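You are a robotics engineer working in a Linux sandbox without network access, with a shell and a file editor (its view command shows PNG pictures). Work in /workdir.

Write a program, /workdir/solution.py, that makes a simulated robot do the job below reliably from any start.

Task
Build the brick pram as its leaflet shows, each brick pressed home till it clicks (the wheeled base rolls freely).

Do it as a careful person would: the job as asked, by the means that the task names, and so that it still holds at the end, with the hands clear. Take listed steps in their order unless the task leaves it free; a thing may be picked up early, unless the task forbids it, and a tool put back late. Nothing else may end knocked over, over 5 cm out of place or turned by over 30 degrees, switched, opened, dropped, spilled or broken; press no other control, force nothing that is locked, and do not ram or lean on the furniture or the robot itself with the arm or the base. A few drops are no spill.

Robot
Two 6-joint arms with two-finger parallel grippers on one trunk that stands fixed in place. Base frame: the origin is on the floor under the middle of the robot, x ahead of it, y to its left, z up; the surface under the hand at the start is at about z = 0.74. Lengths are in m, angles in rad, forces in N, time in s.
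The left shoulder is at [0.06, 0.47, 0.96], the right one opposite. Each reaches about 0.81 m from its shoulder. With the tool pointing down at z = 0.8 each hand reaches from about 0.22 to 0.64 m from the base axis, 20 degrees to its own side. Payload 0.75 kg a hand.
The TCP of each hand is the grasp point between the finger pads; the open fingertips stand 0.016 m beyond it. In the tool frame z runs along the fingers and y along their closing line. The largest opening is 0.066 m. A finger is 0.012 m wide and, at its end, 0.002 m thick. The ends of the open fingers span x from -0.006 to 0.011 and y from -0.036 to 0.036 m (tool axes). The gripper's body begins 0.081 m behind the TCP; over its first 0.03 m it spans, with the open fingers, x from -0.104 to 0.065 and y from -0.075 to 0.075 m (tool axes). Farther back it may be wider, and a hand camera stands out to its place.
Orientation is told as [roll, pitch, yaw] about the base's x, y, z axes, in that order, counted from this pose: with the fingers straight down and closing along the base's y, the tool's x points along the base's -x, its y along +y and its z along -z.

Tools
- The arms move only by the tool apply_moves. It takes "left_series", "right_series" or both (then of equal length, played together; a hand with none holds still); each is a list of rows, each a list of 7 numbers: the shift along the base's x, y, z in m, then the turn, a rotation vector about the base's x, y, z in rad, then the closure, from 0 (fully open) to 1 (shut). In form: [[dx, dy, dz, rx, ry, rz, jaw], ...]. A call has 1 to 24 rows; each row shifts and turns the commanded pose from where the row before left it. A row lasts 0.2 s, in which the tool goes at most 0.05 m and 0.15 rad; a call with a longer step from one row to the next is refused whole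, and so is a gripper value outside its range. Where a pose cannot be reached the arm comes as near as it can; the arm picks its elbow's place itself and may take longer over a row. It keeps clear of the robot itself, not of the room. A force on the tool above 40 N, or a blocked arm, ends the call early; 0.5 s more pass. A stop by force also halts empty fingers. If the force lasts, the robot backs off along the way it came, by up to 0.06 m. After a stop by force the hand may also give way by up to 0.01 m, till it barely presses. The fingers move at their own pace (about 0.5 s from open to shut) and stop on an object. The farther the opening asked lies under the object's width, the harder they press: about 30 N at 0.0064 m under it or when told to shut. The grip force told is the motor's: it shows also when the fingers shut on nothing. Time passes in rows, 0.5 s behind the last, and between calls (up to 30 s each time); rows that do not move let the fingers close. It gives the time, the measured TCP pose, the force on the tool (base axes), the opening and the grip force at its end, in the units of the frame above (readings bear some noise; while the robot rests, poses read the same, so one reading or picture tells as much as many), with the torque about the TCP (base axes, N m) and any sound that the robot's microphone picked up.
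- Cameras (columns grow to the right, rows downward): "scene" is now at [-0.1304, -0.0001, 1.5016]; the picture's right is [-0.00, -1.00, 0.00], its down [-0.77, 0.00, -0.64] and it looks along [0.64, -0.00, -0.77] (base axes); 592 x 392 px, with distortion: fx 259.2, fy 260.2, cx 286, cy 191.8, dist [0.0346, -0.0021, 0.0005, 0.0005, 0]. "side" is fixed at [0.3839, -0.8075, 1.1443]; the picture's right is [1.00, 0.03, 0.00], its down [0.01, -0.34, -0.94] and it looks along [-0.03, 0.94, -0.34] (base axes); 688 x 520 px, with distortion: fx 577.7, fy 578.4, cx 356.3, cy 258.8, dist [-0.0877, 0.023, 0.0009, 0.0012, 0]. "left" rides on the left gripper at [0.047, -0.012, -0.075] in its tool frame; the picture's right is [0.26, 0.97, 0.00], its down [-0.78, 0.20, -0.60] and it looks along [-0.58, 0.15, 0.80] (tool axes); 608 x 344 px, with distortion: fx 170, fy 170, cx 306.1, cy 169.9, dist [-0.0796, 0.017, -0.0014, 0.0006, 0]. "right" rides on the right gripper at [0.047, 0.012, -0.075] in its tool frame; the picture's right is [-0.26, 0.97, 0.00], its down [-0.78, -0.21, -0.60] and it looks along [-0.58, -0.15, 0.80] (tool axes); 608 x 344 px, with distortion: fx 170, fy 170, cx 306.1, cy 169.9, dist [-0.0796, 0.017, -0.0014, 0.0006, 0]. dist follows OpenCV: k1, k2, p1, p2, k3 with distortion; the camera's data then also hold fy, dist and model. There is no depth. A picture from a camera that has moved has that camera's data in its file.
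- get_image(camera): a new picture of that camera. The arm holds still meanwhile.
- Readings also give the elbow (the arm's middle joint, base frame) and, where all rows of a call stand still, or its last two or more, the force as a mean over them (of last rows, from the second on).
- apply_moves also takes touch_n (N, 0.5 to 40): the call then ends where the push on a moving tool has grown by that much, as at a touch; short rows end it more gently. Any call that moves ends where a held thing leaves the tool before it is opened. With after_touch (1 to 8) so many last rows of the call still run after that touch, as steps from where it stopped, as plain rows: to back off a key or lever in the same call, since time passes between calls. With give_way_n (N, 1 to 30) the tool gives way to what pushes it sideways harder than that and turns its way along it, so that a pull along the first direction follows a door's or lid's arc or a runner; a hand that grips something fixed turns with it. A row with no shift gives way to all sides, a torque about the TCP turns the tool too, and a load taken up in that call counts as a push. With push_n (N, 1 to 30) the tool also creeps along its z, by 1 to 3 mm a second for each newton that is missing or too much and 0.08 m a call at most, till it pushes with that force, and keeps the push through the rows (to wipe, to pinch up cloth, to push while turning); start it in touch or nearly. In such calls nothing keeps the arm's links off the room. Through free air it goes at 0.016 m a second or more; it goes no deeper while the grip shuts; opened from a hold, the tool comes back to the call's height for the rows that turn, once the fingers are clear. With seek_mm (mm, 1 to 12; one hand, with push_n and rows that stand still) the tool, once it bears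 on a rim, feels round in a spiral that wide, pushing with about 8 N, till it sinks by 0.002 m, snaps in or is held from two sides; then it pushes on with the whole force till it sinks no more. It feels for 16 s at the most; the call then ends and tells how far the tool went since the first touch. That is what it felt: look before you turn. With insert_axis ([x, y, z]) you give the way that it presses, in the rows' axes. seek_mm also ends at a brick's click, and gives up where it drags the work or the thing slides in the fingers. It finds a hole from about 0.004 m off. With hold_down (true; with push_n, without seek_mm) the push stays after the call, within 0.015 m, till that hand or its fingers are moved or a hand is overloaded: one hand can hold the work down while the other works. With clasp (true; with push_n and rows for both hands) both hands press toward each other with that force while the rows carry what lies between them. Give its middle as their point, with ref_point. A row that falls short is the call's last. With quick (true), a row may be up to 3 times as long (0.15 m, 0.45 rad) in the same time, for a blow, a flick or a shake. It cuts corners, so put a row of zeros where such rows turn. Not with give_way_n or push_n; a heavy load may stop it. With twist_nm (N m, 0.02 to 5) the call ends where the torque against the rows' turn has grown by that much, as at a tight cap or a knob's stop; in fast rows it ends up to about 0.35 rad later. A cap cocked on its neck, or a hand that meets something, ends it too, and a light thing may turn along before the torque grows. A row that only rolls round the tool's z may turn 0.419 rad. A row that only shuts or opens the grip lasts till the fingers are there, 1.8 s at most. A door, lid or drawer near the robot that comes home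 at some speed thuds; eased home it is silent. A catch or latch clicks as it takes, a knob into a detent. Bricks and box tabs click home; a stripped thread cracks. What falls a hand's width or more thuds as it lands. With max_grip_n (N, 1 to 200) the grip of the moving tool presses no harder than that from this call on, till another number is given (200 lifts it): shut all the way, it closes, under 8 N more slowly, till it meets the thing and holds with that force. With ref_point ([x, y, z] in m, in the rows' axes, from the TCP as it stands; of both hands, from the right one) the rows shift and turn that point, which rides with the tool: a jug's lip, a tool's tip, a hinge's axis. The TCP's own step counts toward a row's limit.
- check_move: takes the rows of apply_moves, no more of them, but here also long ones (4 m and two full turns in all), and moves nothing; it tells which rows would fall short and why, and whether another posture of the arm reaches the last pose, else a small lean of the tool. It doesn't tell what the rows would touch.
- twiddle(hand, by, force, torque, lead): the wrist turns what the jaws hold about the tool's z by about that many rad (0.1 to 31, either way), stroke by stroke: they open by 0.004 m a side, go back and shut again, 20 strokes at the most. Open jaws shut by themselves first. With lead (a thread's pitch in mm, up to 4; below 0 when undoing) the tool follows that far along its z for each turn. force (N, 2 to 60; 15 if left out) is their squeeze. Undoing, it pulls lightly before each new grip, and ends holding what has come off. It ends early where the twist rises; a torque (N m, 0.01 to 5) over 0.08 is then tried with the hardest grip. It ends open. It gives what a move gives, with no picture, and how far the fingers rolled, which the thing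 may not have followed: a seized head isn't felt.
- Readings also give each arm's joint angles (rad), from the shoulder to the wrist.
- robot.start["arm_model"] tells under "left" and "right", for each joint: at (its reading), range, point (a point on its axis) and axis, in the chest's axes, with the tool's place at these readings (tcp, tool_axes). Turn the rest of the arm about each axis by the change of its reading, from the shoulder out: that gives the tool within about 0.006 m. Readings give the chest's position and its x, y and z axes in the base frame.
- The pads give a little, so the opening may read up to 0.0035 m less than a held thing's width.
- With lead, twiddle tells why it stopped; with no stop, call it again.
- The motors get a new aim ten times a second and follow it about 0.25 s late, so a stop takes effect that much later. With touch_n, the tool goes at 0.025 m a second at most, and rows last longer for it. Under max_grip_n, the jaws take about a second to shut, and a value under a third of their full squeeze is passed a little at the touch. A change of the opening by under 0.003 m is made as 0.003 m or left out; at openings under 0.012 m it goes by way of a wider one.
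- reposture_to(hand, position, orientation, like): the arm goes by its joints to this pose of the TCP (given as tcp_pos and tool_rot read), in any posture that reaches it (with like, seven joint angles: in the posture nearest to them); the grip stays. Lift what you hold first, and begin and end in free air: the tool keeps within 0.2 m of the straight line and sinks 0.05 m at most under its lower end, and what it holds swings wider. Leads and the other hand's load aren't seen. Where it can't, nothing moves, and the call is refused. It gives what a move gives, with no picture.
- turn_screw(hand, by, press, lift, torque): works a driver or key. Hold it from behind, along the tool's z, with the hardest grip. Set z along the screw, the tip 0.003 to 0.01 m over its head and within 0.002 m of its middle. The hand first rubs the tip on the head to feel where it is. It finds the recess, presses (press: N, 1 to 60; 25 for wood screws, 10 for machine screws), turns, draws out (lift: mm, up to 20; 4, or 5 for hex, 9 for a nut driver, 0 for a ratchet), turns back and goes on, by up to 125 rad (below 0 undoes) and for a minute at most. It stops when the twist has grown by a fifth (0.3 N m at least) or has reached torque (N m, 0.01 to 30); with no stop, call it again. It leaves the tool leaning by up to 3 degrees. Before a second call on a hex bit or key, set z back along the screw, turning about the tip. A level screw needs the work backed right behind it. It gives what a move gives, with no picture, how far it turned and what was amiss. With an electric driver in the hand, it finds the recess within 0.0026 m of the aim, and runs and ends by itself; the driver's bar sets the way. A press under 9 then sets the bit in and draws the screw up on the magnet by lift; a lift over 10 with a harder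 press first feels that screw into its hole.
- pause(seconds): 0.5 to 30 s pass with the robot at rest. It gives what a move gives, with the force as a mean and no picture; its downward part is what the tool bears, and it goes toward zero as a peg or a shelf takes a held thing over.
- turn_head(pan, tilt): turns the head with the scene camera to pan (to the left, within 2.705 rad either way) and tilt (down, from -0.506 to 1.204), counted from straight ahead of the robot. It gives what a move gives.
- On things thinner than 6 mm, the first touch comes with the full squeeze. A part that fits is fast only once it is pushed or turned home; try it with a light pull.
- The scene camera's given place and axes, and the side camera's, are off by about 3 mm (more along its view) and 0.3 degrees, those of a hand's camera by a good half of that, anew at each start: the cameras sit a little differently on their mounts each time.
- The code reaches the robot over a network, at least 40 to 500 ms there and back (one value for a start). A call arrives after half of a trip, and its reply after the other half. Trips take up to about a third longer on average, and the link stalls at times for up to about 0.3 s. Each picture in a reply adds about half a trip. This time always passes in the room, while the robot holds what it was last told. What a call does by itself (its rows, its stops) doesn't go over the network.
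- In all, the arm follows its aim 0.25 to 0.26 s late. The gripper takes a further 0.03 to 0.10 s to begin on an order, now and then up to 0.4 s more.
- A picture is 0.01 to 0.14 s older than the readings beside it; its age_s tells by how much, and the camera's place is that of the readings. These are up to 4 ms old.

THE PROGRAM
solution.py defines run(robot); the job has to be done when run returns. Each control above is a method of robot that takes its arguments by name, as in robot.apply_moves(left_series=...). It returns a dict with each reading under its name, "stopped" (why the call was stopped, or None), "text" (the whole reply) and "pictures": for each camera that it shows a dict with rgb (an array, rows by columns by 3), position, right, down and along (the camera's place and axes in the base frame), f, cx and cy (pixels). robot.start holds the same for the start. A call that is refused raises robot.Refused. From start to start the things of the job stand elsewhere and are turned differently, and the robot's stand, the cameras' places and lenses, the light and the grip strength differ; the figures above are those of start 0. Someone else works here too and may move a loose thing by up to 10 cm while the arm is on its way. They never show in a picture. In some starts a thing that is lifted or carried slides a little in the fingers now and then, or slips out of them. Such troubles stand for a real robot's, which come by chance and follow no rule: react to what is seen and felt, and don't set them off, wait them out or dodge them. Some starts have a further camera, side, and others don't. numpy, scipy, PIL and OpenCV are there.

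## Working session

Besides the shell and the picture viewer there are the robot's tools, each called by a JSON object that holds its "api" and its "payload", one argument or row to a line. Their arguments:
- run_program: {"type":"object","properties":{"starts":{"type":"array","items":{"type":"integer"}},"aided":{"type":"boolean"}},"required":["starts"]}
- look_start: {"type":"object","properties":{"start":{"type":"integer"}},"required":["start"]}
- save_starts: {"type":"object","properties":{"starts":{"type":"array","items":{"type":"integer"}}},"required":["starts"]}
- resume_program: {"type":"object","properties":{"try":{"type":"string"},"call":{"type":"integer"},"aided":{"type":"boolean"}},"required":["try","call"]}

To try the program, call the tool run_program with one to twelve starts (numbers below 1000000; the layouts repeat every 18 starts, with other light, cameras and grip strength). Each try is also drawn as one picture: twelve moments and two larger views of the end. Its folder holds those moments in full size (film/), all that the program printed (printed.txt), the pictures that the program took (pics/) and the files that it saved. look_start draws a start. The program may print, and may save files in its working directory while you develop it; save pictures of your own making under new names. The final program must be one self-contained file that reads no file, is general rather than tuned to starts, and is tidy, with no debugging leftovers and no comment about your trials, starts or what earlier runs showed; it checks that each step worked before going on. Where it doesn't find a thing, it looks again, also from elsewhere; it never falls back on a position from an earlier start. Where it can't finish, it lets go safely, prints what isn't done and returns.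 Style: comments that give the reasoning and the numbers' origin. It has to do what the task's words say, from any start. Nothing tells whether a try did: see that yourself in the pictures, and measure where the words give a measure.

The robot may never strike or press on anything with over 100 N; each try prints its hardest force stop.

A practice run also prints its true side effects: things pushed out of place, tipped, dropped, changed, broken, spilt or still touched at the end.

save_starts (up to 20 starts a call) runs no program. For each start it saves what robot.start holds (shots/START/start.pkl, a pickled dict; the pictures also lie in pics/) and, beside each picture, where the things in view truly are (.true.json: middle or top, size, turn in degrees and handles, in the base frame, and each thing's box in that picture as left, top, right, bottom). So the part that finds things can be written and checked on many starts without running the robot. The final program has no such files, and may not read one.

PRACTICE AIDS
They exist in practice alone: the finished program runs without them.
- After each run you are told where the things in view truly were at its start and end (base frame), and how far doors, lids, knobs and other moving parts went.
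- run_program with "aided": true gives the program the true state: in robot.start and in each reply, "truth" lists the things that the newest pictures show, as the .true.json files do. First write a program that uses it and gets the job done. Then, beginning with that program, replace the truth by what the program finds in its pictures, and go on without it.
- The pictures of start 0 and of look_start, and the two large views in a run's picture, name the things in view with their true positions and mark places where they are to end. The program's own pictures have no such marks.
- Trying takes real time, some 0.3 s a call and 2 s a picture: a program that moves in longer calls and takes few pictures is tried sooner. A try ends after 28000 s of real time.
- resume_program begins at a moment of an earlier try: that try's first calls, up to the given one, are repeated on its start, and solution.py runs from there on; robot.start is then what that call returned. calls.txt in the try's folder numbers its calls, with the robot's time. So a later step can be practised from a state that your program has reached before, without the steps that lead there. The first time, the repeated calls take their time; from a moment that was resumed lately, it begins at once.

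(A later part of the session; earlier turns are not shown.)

```bash
cd /workdir && cat src/d_survey.py src/e_arm.py
```

```text
# ---------------------------------------------------------------------------------------------
# The table as the scene camera sees it
# ---------------------------------------------------------------------------------------------

TABLE_Z = 0.74                  # as the task gives it
BOARD_Z = TABLE_Z + 9 * MM      # the board on which the set is laid out
# The part of the table that the arms reach, beyond the robot's own platform (x from, x to, y).
REACH_NEAR, REACH_FAR, REACH_WIDE = 0.19, 0.74, 0.70
PLATFORM_Z = 0.85
CLEAR_Z = BOARD_Z + 0.16        # with its TCP this high a hand passes over the finished pram


class Item:
    """A loose brick.  inspected: a hand camera has seen which one it is and how it lies."""

    def __init__(self, kind, T, inspected=False):
        self.kind, self.pose, self.inspected = kind, T, inspected
        self.shape = SHAPES[kind]

    def middle(self):
        return apply(self.pose, Z * self.kind.height / 2)

    def upright(self):
        return self.pose[2, 2] > 0.9


class Table:
    def __init__(self):
        self.board = None               # its corners (x, y)
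        self.built = []                 # the slots that are filled
        self.pram = pram_shape([])
        self.pram_pose = None
        self.items = []
        self.doubtful = None            # a slot whose brick may have been left on the pram
        self.rider = None               # an item that lies loose on the pram
        self.phantoms = []              # items that a hand camera did not find

    def inside_board(self, point):
        """The point's distance from the board's edge; below 0 beside the board."""
        return cv2.pointPolygonTest(self.board, (float(point[0]), float(point[1])), True)

    def level(self, point):
        return BOARD_Z if self.inside_board(point) > 0 else TABLE_Z

    def missing(self):
        return [slot for line in LEAFLET for slot in line if slot not in self.built]

    def fill(self, slot):
        print(f"Fitted the {slot}.")
        self.built.append(slot)
        self.pram = pram_shape(self.built)
        self.doubtful, self.phantoms = None, []

    def pram_shapes(self):
        """What the pram may look like."""
        return [self.pram] + ([pram_shape(self.built + [self.doubtful])] if self.doubtful else [])

    def survey(self, view):
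        self._limit(view, REACH_FAR)
        colour = view.board_colour()
        if colour is None:
            raise Setback("the board is not in view")
        view.sort_colours(colour)
        self._find_board(view)
        self._limit(view, self.board[:, 0].max() + 0.02)    # the leaflet lies behind the board
        top = np.vstack([self._patch(view, "table", 0.15), self._patch(view, "board")])
        view.blind[:] = 1
        fill_hull(view.blind, top, 0)
        self._find_pram(view)
        taken = grown(view.silhouette(self.pram, self.pram_pose), 1) + grown(view.blind, 1)
        view.blind[:] = 0
        for phantom in self.phantoms:
            view.colours[phantom.kind.colour] *= 1 - view.silhouette(phantom.shape, phantom.pose)
        known, self.items = self.items, []
        for colour in ("blue", "red", "pink", "yellow", "white", "dark"):
            if colour == "dark":    # the blurred border of a blue brick is dark grey too
                taken += sum(grown(view.silhouette(item.shape, item.pose), 2)
                             for item in self.items if item.kind.colour == "blue")
            view.colours[colour] *= taken == 0
            self._find_bricks(view, colour, known)
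        self.items += [self.rider] if self.rider else []

    @staticmethod
    def _limit(view, far):
        corners = [(x, y * REACH_WIDE, TABLE_Z) for x in (REACH_NEAR, far) for y in (-1, 0, 1)]
        view.blind[:] = 1
        fill_hull(view.blind, view.project(np.eye(4), np.array(corners)), 0)

    @staticmethod
    def _patch(view, colour, share=1):
        """The border of a colour's largest patch, and of those with this share of its size."""
        mask = np.uint8(view.colours[colour] * (1 - view.blind) > 0.5)
        mask = cv2.morphologyEx(mask, cv2.MORPH_OPEN, np.ones((3, 3), np.uint8))
        _, labels = cv2.connectedComponents(grown(mask, 2))
        sizes = np.bincount(labels[mask > 0], minlength=1)
        if sizes.max() < 1000:
            raise Setback(f"the {colour} is not in view")
        large = np.isin(labels, np.flatnonzero(sizes >= share * sizes.max()))
        return cv2.convexHull(cv2.findNonZero(mask * large))[:, 0]

    def _find_board(self, view):
        border = self._patch(view, "board")
        points = np.float32([view.on_level(pixel, BOARD_Z)[:2] for pixel in border])
        self.board = cv2.boxPoints(cv2.minAreaRect(points))

    def _find_pram(self, view):
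        if self.pram_pose is None:
            self.pram_pose = pose(p=(*self.board.mean(0), BOARD_Z + DECK_HEIGHT))
        # The bare base looks the same from both ends; its end next to the robot gets the hood.
        widest, sightings = 180 if len(self.built) > 3 else 80, []
        for shape in self.pram_shapes():
            sighting = Sighting(self.pram_pose, 0, 0)
            for yaws, radius in (([0], 0.3), (range(-widest, widest + 1, 10), 0.03),
                                 (range(-6, 7, 2), 0.01)):
                sighting = spot(view, shape, sighting.pose, np.array(yaws) * DEG, radius)
            sightings.append(sighting)
        best = max(sightings, key=lambda sighting: sighting.score)
        if best.fill < (0 if self.doubtful else 0.3):
            raise Setback("the pram is not in view")
        self.pram_pose = best.pose

    def _patch_fits(self, view, pixel, kinds):
        """How well each kind of brick explains the patch round a pixel."""
        fits = {}
        for kind in dict.fromkeys(kinds):
            point = view.on_level(pixel, BOARD_Z + BRICK / 2)
            point = view.on_level(pixel, self.level(point) + kind.height / 2)
            sighting = Sighting(pose(p=point - Z * kind.height / 2), 0, 0)
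            span = 360 // len(symmetries(kind))
            for yaws, radius in ((range(0, span, 15), 0.02), (range(-9, 10, 3), 0.004)):
                sighting = spot(view, SHAPES[kind], sighting.pose, np.array(yaws) * DEG, radius)
            fits[kind] = sighting
        return fits

    def _find_bricks(self, view, colour, known):
        """Peels a colour's patches off the picture, the largest first, and then deals the
        missing bricks out to them so that they fit best on the whole."""
        kinds = [slot.kind for slot in self.missing() if slot.kind.colour == colour]
        places = []
        for _ in range(len(kinds) + 6 if kinds else 0):
            patches = np.uint8(cv2.blur(view.colours[colour], (3, 3)) > 0.4)
            count, labels, stats, _ = cv2.connectedComponentsWithStats(patches)
            if count < 2:
                break
            patch = labels == 1 + stats[1:, cv2.CC_STAT_AREA].argmax()
            fits = self._patch_fits(view, np.argwhere(patch).mean(0)[::-1], kinds)
            kind = max(fits, key=lambda kind: fits[kind].score)
            covered = grown(view.silhouette(SHAPES[kind], fits[kind].pose), 2)
            if fits[kind].fill > -0.3 and covered[patch].any():
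                places.append(fits)
            else:
                covered = grown(np.float32(patch), 1)
            view.colours[colour] *= 1 - covered
        choices = [[Item(kind, fits[kind].pose) for kind in kinds] for fits in places]
        scores = np.array([[fits[kind].score for kind in kinds] for fits in places])
        # What a hand camera saw from close by holds as long as the brick stays in its place.
        for old, i, j in itertools.product(known, range(len(places)), range(len(kinds))):
            if (old.inspected and old.kind == kinds[j]
                    and np.linalg.norm((old.middle() - choices[i][j].middle())[:2]) < 9 * MM):
                choices[i][j], scores[i, j] = old, 1000
        if places:
            pairs = zip(*linear_sum_assignment(scores, maximize=True))
            self.items += [choices[i][j] for i, j in pairs]


# ---------------------------------------------------------------------------------------------
# The arms.  Each joint is a spring with friction: it stays put while its aim is within a band
# round it, and trails the aim by the band's edge when it moves.  So the program thinks in joint
# angles, adds the edge for each joint's direction, and moves as few joints as it can.
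# ---------------------------------------------------------------------------------------------

JOINTS = [0, 1, 3, 4, 5, 6]     # the readings list a third joint, which these arms don't have
WAIST, SHOULDER, ELBOW = range(3)       # the shoulder's angle rises as the hand goes down
# Measured on the arms, for waist, shoulder, elbow, forearm, wrist and roll: aim less angle while
# the angle rises and while it falls, the scatter of a small step, and the stiffness in N m / rad.
TRAIL = np.array([[3, -5, 1, 2, 4, 3], [-3, -46, -10, -2, -3, -3]]) * 1e-3
SCATTER = np.array([0.8, 2, 1.2, 1.2, 1.5, 1.5]) * 1e-3
STIFFNESS = np.array([250, 255, 250, 110, 110, 110])
WRIST_TO_TCP = 0.2
JOINT_SETS = np.array(list(itertools.product((False, True), repeat=6))[1:])


def band(angles):
    """TRAIL holds with the elbow at 1.35 rad; a folded arm weighs less on its shoulder."""
    return TRAIL + np.outer([0.0043, 0.0145], np.eye(6)[SHOULDER]) * (angles[ELBOW] - 1.35)


class Kinematics:
    def __init__(self, start, side):
        model, chest = start["arm_model"][side], np.array(start["chest position"])
        self.zero, self.limits, self.points, axes = (
            np.array(model[key])[JOINTS] for key in ("at", "range", "point", "axis"))
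        self.points += chest
        self.axes = axes / np.linalg.norm(axes, axis=1)[:, None]
        u, _, v = np.linalg.svd(np.array(model["tool_axes"]).T)
        self.tool = pose(u @ v, model["tcp"] + chest)

    def forward(self, angles):
        """The tool's pose and its Jacobian."""
        T, axes, points = np.eye(4), [], []
        for axis, point, angle in zip(self.axes, self.points, angles - self.zero):
            axes.append(T[:3, :3] @ axis)
            points.append(apply(T, point))
            R = turn(axis * angle)
            T = T @ pose(R, point - R @ point)
        T = T @ self.tool
        return T, np.vstack([np.cross(axes, T[:3, 3] - points).T, np.transpose(axes)])

    def wrist(self, T):
        """From the shoulder to the wrist, with the tool at T."""
        return T[:3, 3] - WRIST_TO_TCP * T[:3, 2] - self.points[SHOULDER]

    def solve(self, T, near=None):
        """The joint angles for the tool at T, or None."""
        if near is None:
            (x, y, _), (x0, y0, _) = self.wrist(T), self.wrist(self.tool)
            waist = self.zero[0] + self.axes[0, 2] * (np.arctan2(y, x) - np.arctan2(y0, x0))
            near = np.array([waist, 0.2, 1.3, 0, 1.3, 0])   # elbow up, hand down
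            here, jacobian = self.forward(near)
            near[5] = rotvec(T[:3, :3] @ here[:3, :3].T) @ jacobian[3:, 5]
        angles = near.copy()
        for _ in range(40):
            here, jacobian = self.forward(angles)
            miss = np.r_[T[:3, 3] - here[:3, 3], rotvec(T[:3, :3] @ here[:3, :3].T)]
            if np.abs(miss).max() < 1e-6:
                angles[5] = (angles[5] + np.pi) % (2 * np.pi) - np.pi
                inside = (angles > self.limits[:, 0] + 0.06) & (angles < self.limits[:, 1] - 0.06)
                return angles if inside.all() else None
            step = np.linalg.solve(jacobian.T @ jacobian + 1e-6 * np.eye(6), jacobian.T @ miss)
            angles += step * min(1, 0.3 / np.abs(step).max())
        return None


class Arm:
    """An arm's motion.  Its poses are the survey's: the readings, corrected by lean and bias."""

    def __init__(self, robot, side):
        self.robot, self.side = robot, side
        self.kinematics = Kinematics(robot.start, side)
        self.lean, self.bias = np.eye(3), np.zeros(3)
        self.learnt = np.zeros((2, 6))      # what the bands' edges have turned out to differ by
        self.closure, self.clicks, self.parked = 0.0, 0, False
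        self._take(robot.start)
        self.aim = self.angles.copy()

    def _take(self, reply):
        """The TCP's place is told finely and the angles coarsely, so both are merged."""
        def reading(name):
            return np.array(reply[f"{self.side}_{name}"])

        angles = reading("joint angles")[JOINTS]
        T, jacobian = self.kinematics.forward(angles)
        R = Rotation.from_euler("xyz", reading("tool_rot")).as_matrix() @ TOOL_DOWN
        miss = np.r_[reading("tcp_pos") - T[:3, 3], rotvec(R @ T[:3, :3].T)]
        weighted = jacobian.T * spread(15, 1) ** 2
        self.angles = angles + np.linalg.solve(weighted @ jacobian + np.eye(6), weighted @ miss)
        self.read_pose, self.jacobian = self.kinematics.forward(self.angles)
        self.width, self.force = float(reading("width")), np.linalg.norm(reading("ft_force"))

    def call(self, name, **arguments):
        try:
            reply = getattr(self.robot, name)(**arguments)
        except self.robot.Refused as refusal:
            raise Setback(f"the robot refused: {refusal}") from None
        self.clicks += "click" in str(reply.get("heard"))
        return reply

    @property
    def tool(self):
        return pose(self.lean @ self.read_pose[:3, :3], self.read_pose[:3, 3] + self.bias)

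    def as_read(self, T):
        return pose(self.lean.T @ T[:3, :3], T[:3, 3] - self.bias)

    def stretch(self, T):
        return np.linalg.norm(self.kinematics.wrist(self.as_read(T)))

    def solve(self, T, near=None):
        angles = self.kinematics.solve(self.as_read(T), near)
        if angles is None:
            raise Setback(f"the {self.side} arm does not reach there")
        return angles

    def send(self, aims, pace=0.04, rest=0):
        """Takes the commanded pose through the joint aims, by pace a row at most.  Gives why the
        robot stopped it, or None."""
        rows, T = [], self.kinematics.forward(self.aim)[0]
        for aim in aims:
            goal = self.kinematics.forward(aim)[0]
            shift, rotation = goal[:3, 3] - T[:3, 3], rotvec(goal[:3, :3] @ T[:3, :3].T)
            count = int(max(np.linalg.norm(shift) / pace, np.linalg.norm(rotation) / 0.14)) + 1
            rows += [[*(shift / count).tolist(), *(rotation / count).tolist(), self.closure]] * count
            T = goal
        rows += [[0] * 6 + [self.closure]] * rest
        self.aim, self.parked = aims[-1].copy(), False
        for first in range(0, len(rows), 24):
            reply = self.call("apply_moves", **{f"{self.side}_series": rows[first:first + 24]})
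            self._take(reply)
            if reply["stopped"]:
                self.aim = self.angles.copy()   # a stop puts the command where the tool is
                return reply["stopped"]
        return None

    def follow(self, path, pace=0.04):
        """Takes the joints through the angles of the path; one that need not move keeps its aim."""
        aims, aim, angles = [], self.aim, self.angles
        for goal in path:
            edge = np.where(goal > angles, *(band(goal) + self.learnt))
            aim, angles = np.where(goal == angles, aim, goal + edge), goal
            aims.append(aim)
        stopped = self.send(aims, pace)
        if stopped:
            raise Setback(f"the {self.side} arm was stopped: {stopped}")

    def step(self, change):
        """A small step of the joints.  What it falls short by goes into the bands' edges."""
        start = self.angles
        self.follow([start + change], pace=0.012)
        gone = self.angles - start
        gain = np.where(gone * np.sign(change) > 0.001, 0.6, 0.3) * (change != 0)
        edge = (change < 0).astype(int), np.arange(6)
        self.learnt[edge] += gain * np.clip(change - gone, -0.006, 0.006)
        self.learnt = np.clip(self.learnt, -0.007, 0.007)

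    def urge(self, joint, amount):
        """Moves one joint's aim on, slowly, whether or not the joint can follow."""
        stopped = self.send([self.aim + amount * np.eye(6)[joint]], pace=0.001)
        if stopped:
            raise Setback(f"the {self.side} arm was stopped: {stopped}")

    def travel(self, *goals, pace=0.04):
        """Goes straight from goal to goal.  The hand turns on the way as the joints would turn
        it, so the roll never runs into its stop."""
        path, angles = [], self.angles
        for goal in goals:
            end = self.solve(goal)
            here, there = (self.kinematics.forward(a)[0][:3, 3] for a in (angles, end))
            count = int(max(np.linalg.norm(there - here) / 0.04,
                            np.abs(end - angles).max() / 0.25)) + 1
            for t in np.arange(1, count) / count:
                between = angles + t * (end - angles)
                T = pose(self.kinematics.forward(between)[0][:3, :3], here + t * (there - here))
                straight = self.kinematics.solve(T, between)
                path.append(between if straight is None else straight)
            path.append(end)
            angles = end
        self.follow(path, pace)

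    def rise(self, height):
        """Goes straight up, or as nearly so as the arm's length allows."""
        inward = -unit(self.kinematics.wrist(self.read_pose) * (1, 1, 0))
        for share in (0, 0.1, 0.3, 0.6):
            goal = moved(self.tool, (Z + share * inward) * height)
            if self.stretch(goal) < 0.597:
                break
        self.travel(goal, pace=0.02)

    def open_to(self, opening):
        self.closure = float(np.clip(1 - opening / FULL_OPENING, 0, 1))
        self.send([self.aim], rest=3)

    def load(self):
        """How hard the tool presses down, by the shoulder's spring."""
        strain = (self.aim - self.angles - band(self.angles)[0])[SHOULDER]
        return STIFFNESS[SHOULDER] * strain / -self.jacobian[2, SHOULDER]

    def bear(self, force, steps):
        """Urges the shoulder down till the tool bears on something with about that force."""
        for _ in range(steps):
            if self.load() < force:
                self.urge(SHOULDER, 0.004)

    def slack_aim(self, shoulder_edge):
        """The aim that leaves the joints at ease, but for the shoulder, which is about to move."""
        edges = band(self.angles)
        return self.angles + np.where(np.arange(6) == SHOULDER, edges[shoulder_edge], edges.mean(0))

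    def push(self, start, force, pace=0.003):
        """Presses down along the line through the read pose start.  Each joint's aim is moved by
        just what the force bends it, so that the tool does not wander sideways."""
        miss = np.r_[(start[:3, 3] - self.read_pose[:3, 3]) * (1, 1, 0),
                     rotvec(start[:3, :3] @ self.read_pose[:3, :3].T)]
        aim = self.slack_aim(0) + np.linalg.solve(self.jacobian, miss) \
            - self.jacobian[2] * force / STIFFNESS
        return self.send([aim], pace, rest=3)       # a click is heard only during a call

    def ease(self):
        """Takes the load off without moving."""
        self.send([self.slack_aim(1) + 0.004 * np.eye(6)[SHOULDER]], pace=0.012)

    def park(self):
        """Straight ahead of its shoulder and high up, the arm hides nothing from the scene
        camera.  reposture_to also sets the command outright, so small errors don't add up."""
        goal = pose(TOOL_DOWN, self.kinematics.points[SHOULDER] + (0.3, 0, 0.1))
        angles = self.kinematics.solve(goal)
        if self.tool[2, 3] < CLEAR_Z:
            self.rise(CLEAR_Z - self.tool[2, 3])
        self.travel(pose(self.lean @ goal[:3, :3], goal[:3, 3] + self.bias))
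        self._take(self.call("reposture_to", hand=self.side, position=goal[:3, 3].tolist(),
                             orientation=[0, 0, 0], like=np.insert(angles, 2, 0).tolist()))
        self.aim, self.parked = angles, True
        self.learnt /= 2
```

```bash
cd /workdir && cat src/f_hand.py src/g_plan.py
```

```text
# ---------------------------------------------------------------------------------------------
# A hand with its camera
# ---------------------------------------------------------------------------------------------

# The left camera's place and axes (right, down, along) in the tool's frame, as the task gives
# them; the right one is its mirror image.
LEFT_MOUNT = pose(np.array([[0.2559, -0.7756, -0.5770], [0.9667, 0.2052, 0.1529],
                            [-0.0002, -0.5969, 0.8023]]), (0.0471, -0.0125, -0.076))
RIGHT_MOUNT = np.diag([1, -1, 1, 1]) @ LEFT_MOUNT @ np.diag([-1, 1, 1, 1])


class Hand(Arm):
    def __init__(self, robot, side):
        super().__init__(robot, side)
        self.nominal_mount = self.mount = LEFT_MOUNT if side == "left" else RIGHT_MOUNT
        self.mount_errors = []
        self.board_colour = None
        self.held = None        # the pose of the thing in the fingers, in the tool's frame
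        self.docked = False     # that thing is on the pram's studs and may cling to them

    def look(self):
        view = View(self.call("get_image", camera=self.side)["pictures"][self.side])
        if self.width > 0.064 and self.held is None and len(self.mount_errors) < 7:
            self._calibrate(view)
        view.pose = self.tool @ self.mount
        for side in (-1, 1):
            wedge = np.vstack([finger_section(self.width, side, h) for h in (0, 62 * MM)])
            for corners in (wedge, finger_knuckle(self.width, side)):
                fill_hull(view.blind, view.project(self.tool, corners), 1)
        view.blind = grown(view.blind, 3)
        colour = view.board_colour()
        self.board_colour = self.board_colour if colour is None else colour
        if self.board_colour is None:
            raise Setback(f"the {self.side} camera does not see the board")
        view.sort_colours(self.board_colour)
        return view

    def _calibrate(self, view):
        """The camera sits some millimetres off its given place.  The open fingertips show by how
        much; the median keeps out a picture with something dark behind them."""
        view.pose = self.nominal_mount
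        tool = locate(view, finger_outline(self.width), np.eye(4), spread(2.6 * MM, 0.2 * DEG))
        self.mount_errors.append(offset(np.eye(4), tool))
        self.mount = inverse(nudged(np.eye(4), np.median(self.mount_errors, axis=0))) \
            @ self.nominal_mount

    def register(self, seen, expected, level=True, axes=(1, 1, 1)):
        """Corrects the arm's readings by a thing that was seen elsewhere than expected, and
        gives the thing's pose after that.  The hand truly leans by up to 6 degrees, so a thing
        that is known to lie level tells where down is.  The readings' place is good to a
        centimetre or so; what is left over is the thing's own."""
        R = turn(np.cross(seen[:3, :3] @ expected[2, :3], Z) * level)
        if np.linalg.norm(rotvec(R @ self.lean)) > 11 * DEG:
            raise Setback("it does not lie level")
        tool = pose(R, seen[:3, 3] - R @ seen[:3, 3]) @ self.tool
        self.lean = R @ self.lean
        bias = tool[:3, 3] - self.read_pose[:3, 3]
        self.bias = np.clip(bias + (expected[:3, 3] - seen[:3, 3]) * axes, -0.025, 0.025)
        return pose(R @ seen[:3, :3], seen[:3, 3] + self.bias - bias)

    def track(self, view, shape, T, level=True):
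        """Finds again a thing that was seen in the last picture and may have moved sideways."""
        return self.register(locate(view, shape, T, spread(2.5 * MM, 2 * DEG)), T, level, Z)

    def response(self, goal, carried):
        """How the frame carried (given in the tool's) moves with each joint, in goal's axes."""
        arm = self.tool[:3, :3] @ carried[:3, 3]
        shift = self.jacobian[:3] + np.cross(self.jacobian[3:].T, arm).T
        return np.vstack([goal[:3, :3].T @ shift, goal[:3, :3].T @ self.jacobian[3:]])

    def miss(self, goal, carried, drop=0.0):
        """By how much the frame carried would miss goal after sinking by drop.  Only the
        shoulder moves for that, which is exact but follows an arc."""
        miss, response = offset(goal, self.tool @ carried), self.response(goal, carried)
        if drop:
            arc = np.eye(6)
            arc[:2, 2] = -response[:2, SHOULDER] / response[2, SHOULDER]
            miss, response = arc @ miss - np.r_[Z * drop, 0, 0, 0], arc @ response
        return miss, response

    def trim(self, miss, response, tolerance):
        """One step against the miss, with the set of joints that promises to leave least of it:
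        each joint that moves adds its own scatter."""
        miss, response = miss / tolerance, response / tolerance[:, None]
        best, least = None, np.inf
        for joints in JOINT_SETS:
            change = np.zeros(6)
            change[joints] = -np.linalg.lstsq(response[:, joints], miss, rcond=None)[0]
            left = np.sum((miss + response @ change) ** 2) \
                + 0.5 * np.sum((response * SCATTER)[:, joints] ** 2)
            if left < least:
                best, least = change, left
        self.step(best)

    def line_up(self, sight, drop, tolerance, rounds):
        """Trims till the miss is within the tolerance.  sight(again) gives the goal and the frame
        carried, from a new picture if again."""
        for count in range(rounds + 1):
            miss, response = self.miss(*sight(count > 0), drop)
            if (np.abs(miss) < tolerance).all():
                return True
            if count < rounds:
                self.trim(miss, response, tolerance)
        return False

    def sink(self, goal, carried, depth):
        """Lowers the frame carried along goal's z with the shoulder alone."""
        change = np.zeros(6)
        change[SHOULDER] = -depth / self.response(goal, carried)[2, SHOULDER]
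        self.follow([self.angles + change], pace=0.004)


# ---------------------------------------------------------------------------------------------
# Grips and plans
# ---------------------------------------------------------------------------------------------

# tool: the tool's pose in the thing's frame.  entry: how far the fingertips reach under its top.
Grip = namedtuple("Grip", "tool width opening entry tilt")
Plan = namedtuple("Plan", "cost hand item grip goal slot")

# The hand leans about its closing line, with its camera on the high side.  That brings the wrist
# nearer to the shoulder and lets the camera look down on the studs.
TILTS = np.array([20, 28, 12, 35, 3, -8]) * DEG
LONGEST_STRETCH = 0.583     # shoulder to wrist; the arm is straight at 0.606
PRAM_MARGIN = 0.07          # from the board's front edge to the pram's middle


def make_grip(middle, closing, up, tilt, width, top, lowest):
    """The grip whose pads are on the vertical through middle, with the fingertips' low corner
    at the height lowest.  All in the thing's frame; heights run along up."""
    outward = np.cross(closing, -up)
    R = np.array([outward, closing, -up]).T @ turn(Y * tilt)
    corner = TIP_HALF_WIDTH * abs(np.sin(tilt))
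    tip = middle + up * (lowest + corner - middle @ up)
    tip += outward * min(top - lowest, 10 * MM) / 2 * np.tan(tilt)
    return Grip(pose(R, tip - R @ TIP), width, min(FULL_OPENING, width + 12 * MM), top - lowest,
                tilt)


def slot_grips(slot):
    """The grips with which a brick can go into its slot."""
    kind, closing = slot.kind, slot.pose[:3, :3].T @ slot.closing
    # Pads that close along y let the pram tip about them, so they stay inside its axles.
    x = slot.pose[0, 3]
    inward = (np.clip(x, -26 * MM, 26 * MM) - x) * slot.closing[1]
    # The fingertips must end above the studs beneath, or at least above the bricks beneath.
    lowest = 1.8 * MM if kind.height == PLATE else STUD_HEIGHT + 2.5 * MM
    return [make_grip(slot.pose[0, :3] * inward, side * closing, Z, tilt,
                      2 * np.abs(closing) @ half_size(kind), kind.height, lowest)
            for side in (1, -1) for tilt in TILTS]


def top_presses(slot):
    """The ways to set the shut fingers on a brick in its slot, in the pram's frame."""
    top, presses = slot.pose[2, 3] + slot.kind.height, []
    for side, tilt in itertools.product((1, -1), TILTS):
        # The fingertips' low corner bears, and it does so inside the axles if it can.
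        middle = slot.pose[:3, 3] + np.cross(Z, side * slot.closing) * TIP_HALF_WIDTH * np.sign(tilt)
        middle[0] -= np.sign(slot.pose[0, 3]) * 2 * MM
        presses.append(make_grip(middle, side * slot.closing, Z, tilt, 0, top, top))
    return presses


def resting_axis(kind, T):
    """Which way is up in the frame of a brick that lies at T."""
    up = T[2, :3]
    if kind.form == "round" and abs(up[2]) < 0.7:
        return unit(up * (1, 1, 0))
    return np.sign(up) * (np.abs(up) == np.abs(up).max())


def loose_grips(kind, T, tilts):
    """The grips on the middle of a brick, however it lies."""
    half, up = half_size(kind), resting_axis(kind, T)
    middle, reach = Z * half[2], np.abs(up) @ half
    axes = [(axis, 2 * axis @ half) for axis in ((Y,) if kind.form == "slope" else (X, Y))]
    if kind.form == "round":
        axes = [(same[:3, 0], 2 * ROUND_RADIUS) for same in symmetries(kind)[:6]]
        if not up[2]:
            axes, reach = [(np.cross(up, Z), 2 * ROUND_RADIUS)], ROUND_RADIUS
    lowest = middle @ up + max(-4.5 * MM, 1.8 * MM - reach)
    return [make_grip(middle, side * axis, up, tilt, width, middle @ up + reach, lowest)
            for axis, width in axes if abs(axis @ up) < 0.1 for side in (1, -1) for tilt in tilts]


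def pram_grips(built):
    """The grips across the highest part that is as wide as the pram."""
    tops = [(slot.pose[2, 3] + BRICK, slot.pose[0, 3]) for slot in built
            if slot.kind.across == 2 and slot.kind.along == 4]
    top, x = max(tops + [(0, 0)], key=lambda at: (round(at[0] / MM), -abs(at[1])))
    return [make_grip(X * max(x, -26 * MM), side * Y, Z, tilt * DEG, 2 * half_size(BASE)[1], top,
                      top - 10 * MM) for side in (1, -1) for tilt in (20, 10, 30, 0, 36, 42)]


class Planner:
    def __init__(self, table, hands):
        self.table, self.hands = table, hands
        self.failures = []      # (hand, kind, grip) of plans that did not work out

    def is_clear(self, grip, T, ignore=None, margin=3 * MM):
        """Whether the open gripper gets down to a thing at T without touching anything else."""
        points = apply(T @ grip.tool, gripper_points(grip.opening))
        points = np.vstack([points + Z * height for height in (0, 12 * MM)])
        if points[:, 2].min() < TABLE_Z or \
                ((points[:, 0] < REACH_NEAR) & (points[:, 2] < PLATFORM_Z)).any():
            return False
        things = [(item.shape, item.pose) for item in self.table.items if item is not ignore]
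        if ignore is not self.table.pram:
            things.append((self.table.pram, self.table.pram_pose))
        for shape, at in things:
            near = points[(np.linalg.norm(points - at[:3, 3], axis=1) < 0.11)
                          & (points[:, 2] < apply(at, shape.corners())[:, 2].max() + 0.01)]
            if len(near) and shape.distance(apply(inverse(at), near)).min() < margin:
                return False
        return True

    def is_free(self, shape, T, ignore, margin):
        """Whether the shape can stand at T, on the board and apart from everything else."""
        corners = apply(T, shape.corners())
        outline = cv2.convexHull(np.float32(corners[:, :2]))[:, 0]
        if min(self.table.inside_board(corner) for corner in outline) < 12 * MM:
            return False
        others = [apply(item.pose, item.shape.corners())
                  for item in self.table.items if item is not ignore]
        if ignore is not self.table.pram:
            others.append(apply(self.table.pram_pose, self.table.pram.corners()))
        for other in others:
            theirs = cv2.convexHull(np.float32(other[:, :2]))[:, 0]
            for polygon, points in ((outline, theirs), (theirs, outline)):
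                if any(cv2.pointPolygonTest(polygon, point.tolist(), True) > -margin
                       for point in points):
                    return False
        return True

    def _cost(self, hand, kind, grip, start, goal):
        """Lower is better; None if the arm is too short."""
        stretches = [hand.stretch(moved(T @ grip.tool, Z * 0.015)) for T in (start, goal)]
        if max(stretches) > LONGEST_STRETCH:
            return None
        repeats = sum(1 + 2 * np.allclose(grip.tool, old.tool, atol=0.01)
                      for who, what, old in self.failures if who is hand and what == kind)
        return (5 * max(0, stretches[0] - 0.55) + 10 * max(0, stretches[1] - 0.54)
                + 0.4 * abs(abs(grip.tilt) - TILTS[0]) + 0.3 * (grip.tilt < 0) + 0.05 * repeats
                + 0.3 * np.linalg.norm(goal[:3, 3] - start[:3, 3])
                + 0.005 * (3 - np.trace(start[:3, :3].T @ goal[:3, :3])))

    @staticmethod
    def _has_room(hand, T):
        """Whether the hand can be at T and above it, with roll to spare for corrections."""
        solutions = [hand.kinematics.solve(hand.as_read(moved(T, Z * z))) for z in (0, 0.05)]
        return all(angles is not None and abs(angles[5]) < 2.75 for angles in solutions)

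    def _first_sound(self, plans, start=None):
        """The cheapest of the plans that passes the slower checks.  start: the thing's pose, if
        it is not the item's."""
        for plan in sorted((plan for plan in plans if plan.cost is not None),
                           key=lambda plan: plan.cost):
            at = plan.item.pose if start is None else start
            if (self.is_clear(plan.grip, at, plan.item)
                    and (plan.slot or self.is_clear(plan.grip, plan.goal, plan.item))
                    and all(self._has_room(plan.hand, T @ plan.grip.tool)
                            for T in (at, plan.goal))):
                return plan
        return None

    def direct(self, slots, items, start=None):
        """A plan to take one of the upright items straight to one of the slots."""
        plans = []
        for slot, item in itertools.product(slots, items):
            at = item.pose if start is None else start
            for hand, grip, same in itertools.product(self.hands, slot_grips(slot),
                                                      symmetries(slot.kind)):
                grip = grip._replace(tool=same @ grip.tool)
                goal = self.table.pram_pose @ slot.pose @ inverse(same)
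                plans.append(Plan(self._cost(hand, item.kind, grip, at, goal), hand, item, grip,
                                  goal, slot))
        return self._first_sound(plans, start)

    def free_spots(self, item, near):
        """The free places on the board for an item, the nearest first."""
        (x0, y0), (x1, y1) = self.table.board.min(0), self.table.board.max(0)
        spots = [np.array([x, y, BOARD_Z]) for x in np.arange(x0 + 0.045, x1 - 0.04, 0.04)
                 for y in np.arange(y0 + 0.045, y1 - 0.04, 0.04)]
        spots.sort(key=lambda spot: np.linalg.norm(spot - near[:3, 3]))
        return (spot for spot in spots if self.is_free(item.shape, pose(p=spot), item, 0.025))

    @staticmethod
    def set_on(item, R, spot):
        """The pose of an item that is turned by R, with its middle over a spot that it touches."""
        T = pose(R, spot - R[:, 2] * item.kind.height / 2)
        return moved(T, Z * (spot[2] - apply(T, item.shape.corners())[:, 2].min()))

    def shift(self, item, helps):
        """A plan to put a brick that is hemmed in, turned badly or out of reach elsewhere, at a
        pose that helps."""
        grips = loose_grips(item.kind, item.pose, TILTS)
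        level = turn(np.cross(item.pose[:3, :3] @ resting_axis(item.kind, item.pose), Z))
        for spot in self.free_spots(item, item.pose):
            plans = []
            for yaw in np.arange(-135, 181, 45) * DEG:
                goal = self.set_on(item, turn(Z * yaw) @ level @ item.pose[:3, :3], spot)
                if self.is_free(item.shape, goal, item, 0.02) and helps(goal):
                    plans += [Plan(self._cost(hand, item.kind, grip, item.pose, goal), hand, item,
                                   grip, goal, None) for hand in self.hands for grip in grips]
            plan = self._first_sound(plans)
            if plan:
                return plan
        return None

    def stand_up(self, item, start):
        """A plan to give a fallen brick a quarter turn toward upright: the hand takes it leaning
        one way and puts it down leaning the other way.  The gripper's body allows 40 degrees each
        way; the brick drops the rest by itself."""
        grips = [grip for grip in loose_grips(item.kind, start, np.array([40, -40]) * DEG)
                 if (start[:3, :3] @ turn(grip.tool[:3, 1] * -2 * grip.tilt))[2, 2]
                 > start[2, 2] + 0.5 and self.is_clear(grip, start, item)]
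        for spot in itertools.islice(self.free_spots(item, start), 12 if grips else 0):
            plans = []
            for grip, hand, yaw in itertools.product(grips, self.hands, range(-150, 181, 30)):
                R = turn(Z * yaw * DEG) @ start[:3, :3] @ turn(grip.tool[:3, 1] * -2 * grip.tilt)
                goal = self.set_on(item, R, spot)
                if self.is_free(item.shape, goal, item, 0.02):
                    plans.append(Plan(self._cost(hand, item.kind, grip, start, goal), hand, item,
                                      grip, goal, None))
            plan = self._first_sound(plans, start)
            if plan:
                return plan
        return None

    def pram_move(self, gain):
        """A plan to bring the pram to where both arms reach it best.  None if it stands safely
        and would not come nearer by gain."""
        table = self.table

        def farthest(T):
            return max(np.linalg.norm((T[:3, 3] - hand.kinematics.points[SHOULDER])[:2])
                       for hand in self.hands)

        front = max(table.board[:, 0].min() + PRAM_MARGIN, 0.33)   # hands stay off the platform
        goals = sorted((pose(p=(front + x, y, BOARD_Z + DECK_HEIGHT))
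                        for x in np.arange(0, 0.16, 0.015) for y in np.arange(-0.15, 0.16, 0.015)),
                       key=farthest)
        T = table.pram_pose
        wheels = [apply(T, WHEEL_AT * (i, j, 1)) for i in (-1, 1) for j in (-1.3, 1.3)]
        safe = min(map(table.inside_board, wheels)) > 12 * MM and T[0, 0] > np.cos(20 * DEG)
        for goal in goals:
            if safe and farthest(T) < max(0.56, farthest(goal) + gain):
                return None
            if self.is_free(table.pram, goal, table.pram, 0.03):
                plan = self._first_sound(
                    [Plan(self._cost(hand, BASE, grip, T, goal), hand, table.pram, grip, goal, None)
                     for hand in self.hands for grip in pram_grips(table.built)], T)
                if plan:
                    return plan
        return None

    def review(self, slot):
        """A plan to press from above on the brick in a slot."""
        T = self.table.pram_pose
        return self._first_sound([Plan(self._cost(hand, BASE, grip, T, T), hand, self.table.pram,
                                       grip, T, slot)
                                  for hand in self.hands for grip in top_presses(slot)], T)

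    def next_plan(self):
        """What to do next, or None if the next brick isn't seen or can't be had."""
        if self.table.doubtful:
            return self.review(self.table.doubtful)
        slots = next(filter(None, ([slot for slot in line if slot not in self.table.built]
                                   for line in LEAFLET)))
        items = [item for item in self.table.items if item.kind == slots[0].kind]
        upright = [item for item in items if item.upright()]
        # Once it carries bricks, the pram is moved only if it has got well out of place.
        plan = self.pram_move(0.07 if self.table.built else 0.02) or self.direct(slots, upright)
        for item in items:
            if item.upright():
                plan = plan or self.shift(item, lambda T: self.direct(slots, [item], T))
            else:
                plan = plan or self.stand_up(item, item.pose) \
                    or self.shift(item, lambda T: self.stand_up(item, T))
        return plan or (self.pram_move(0.01) if items else None)
```

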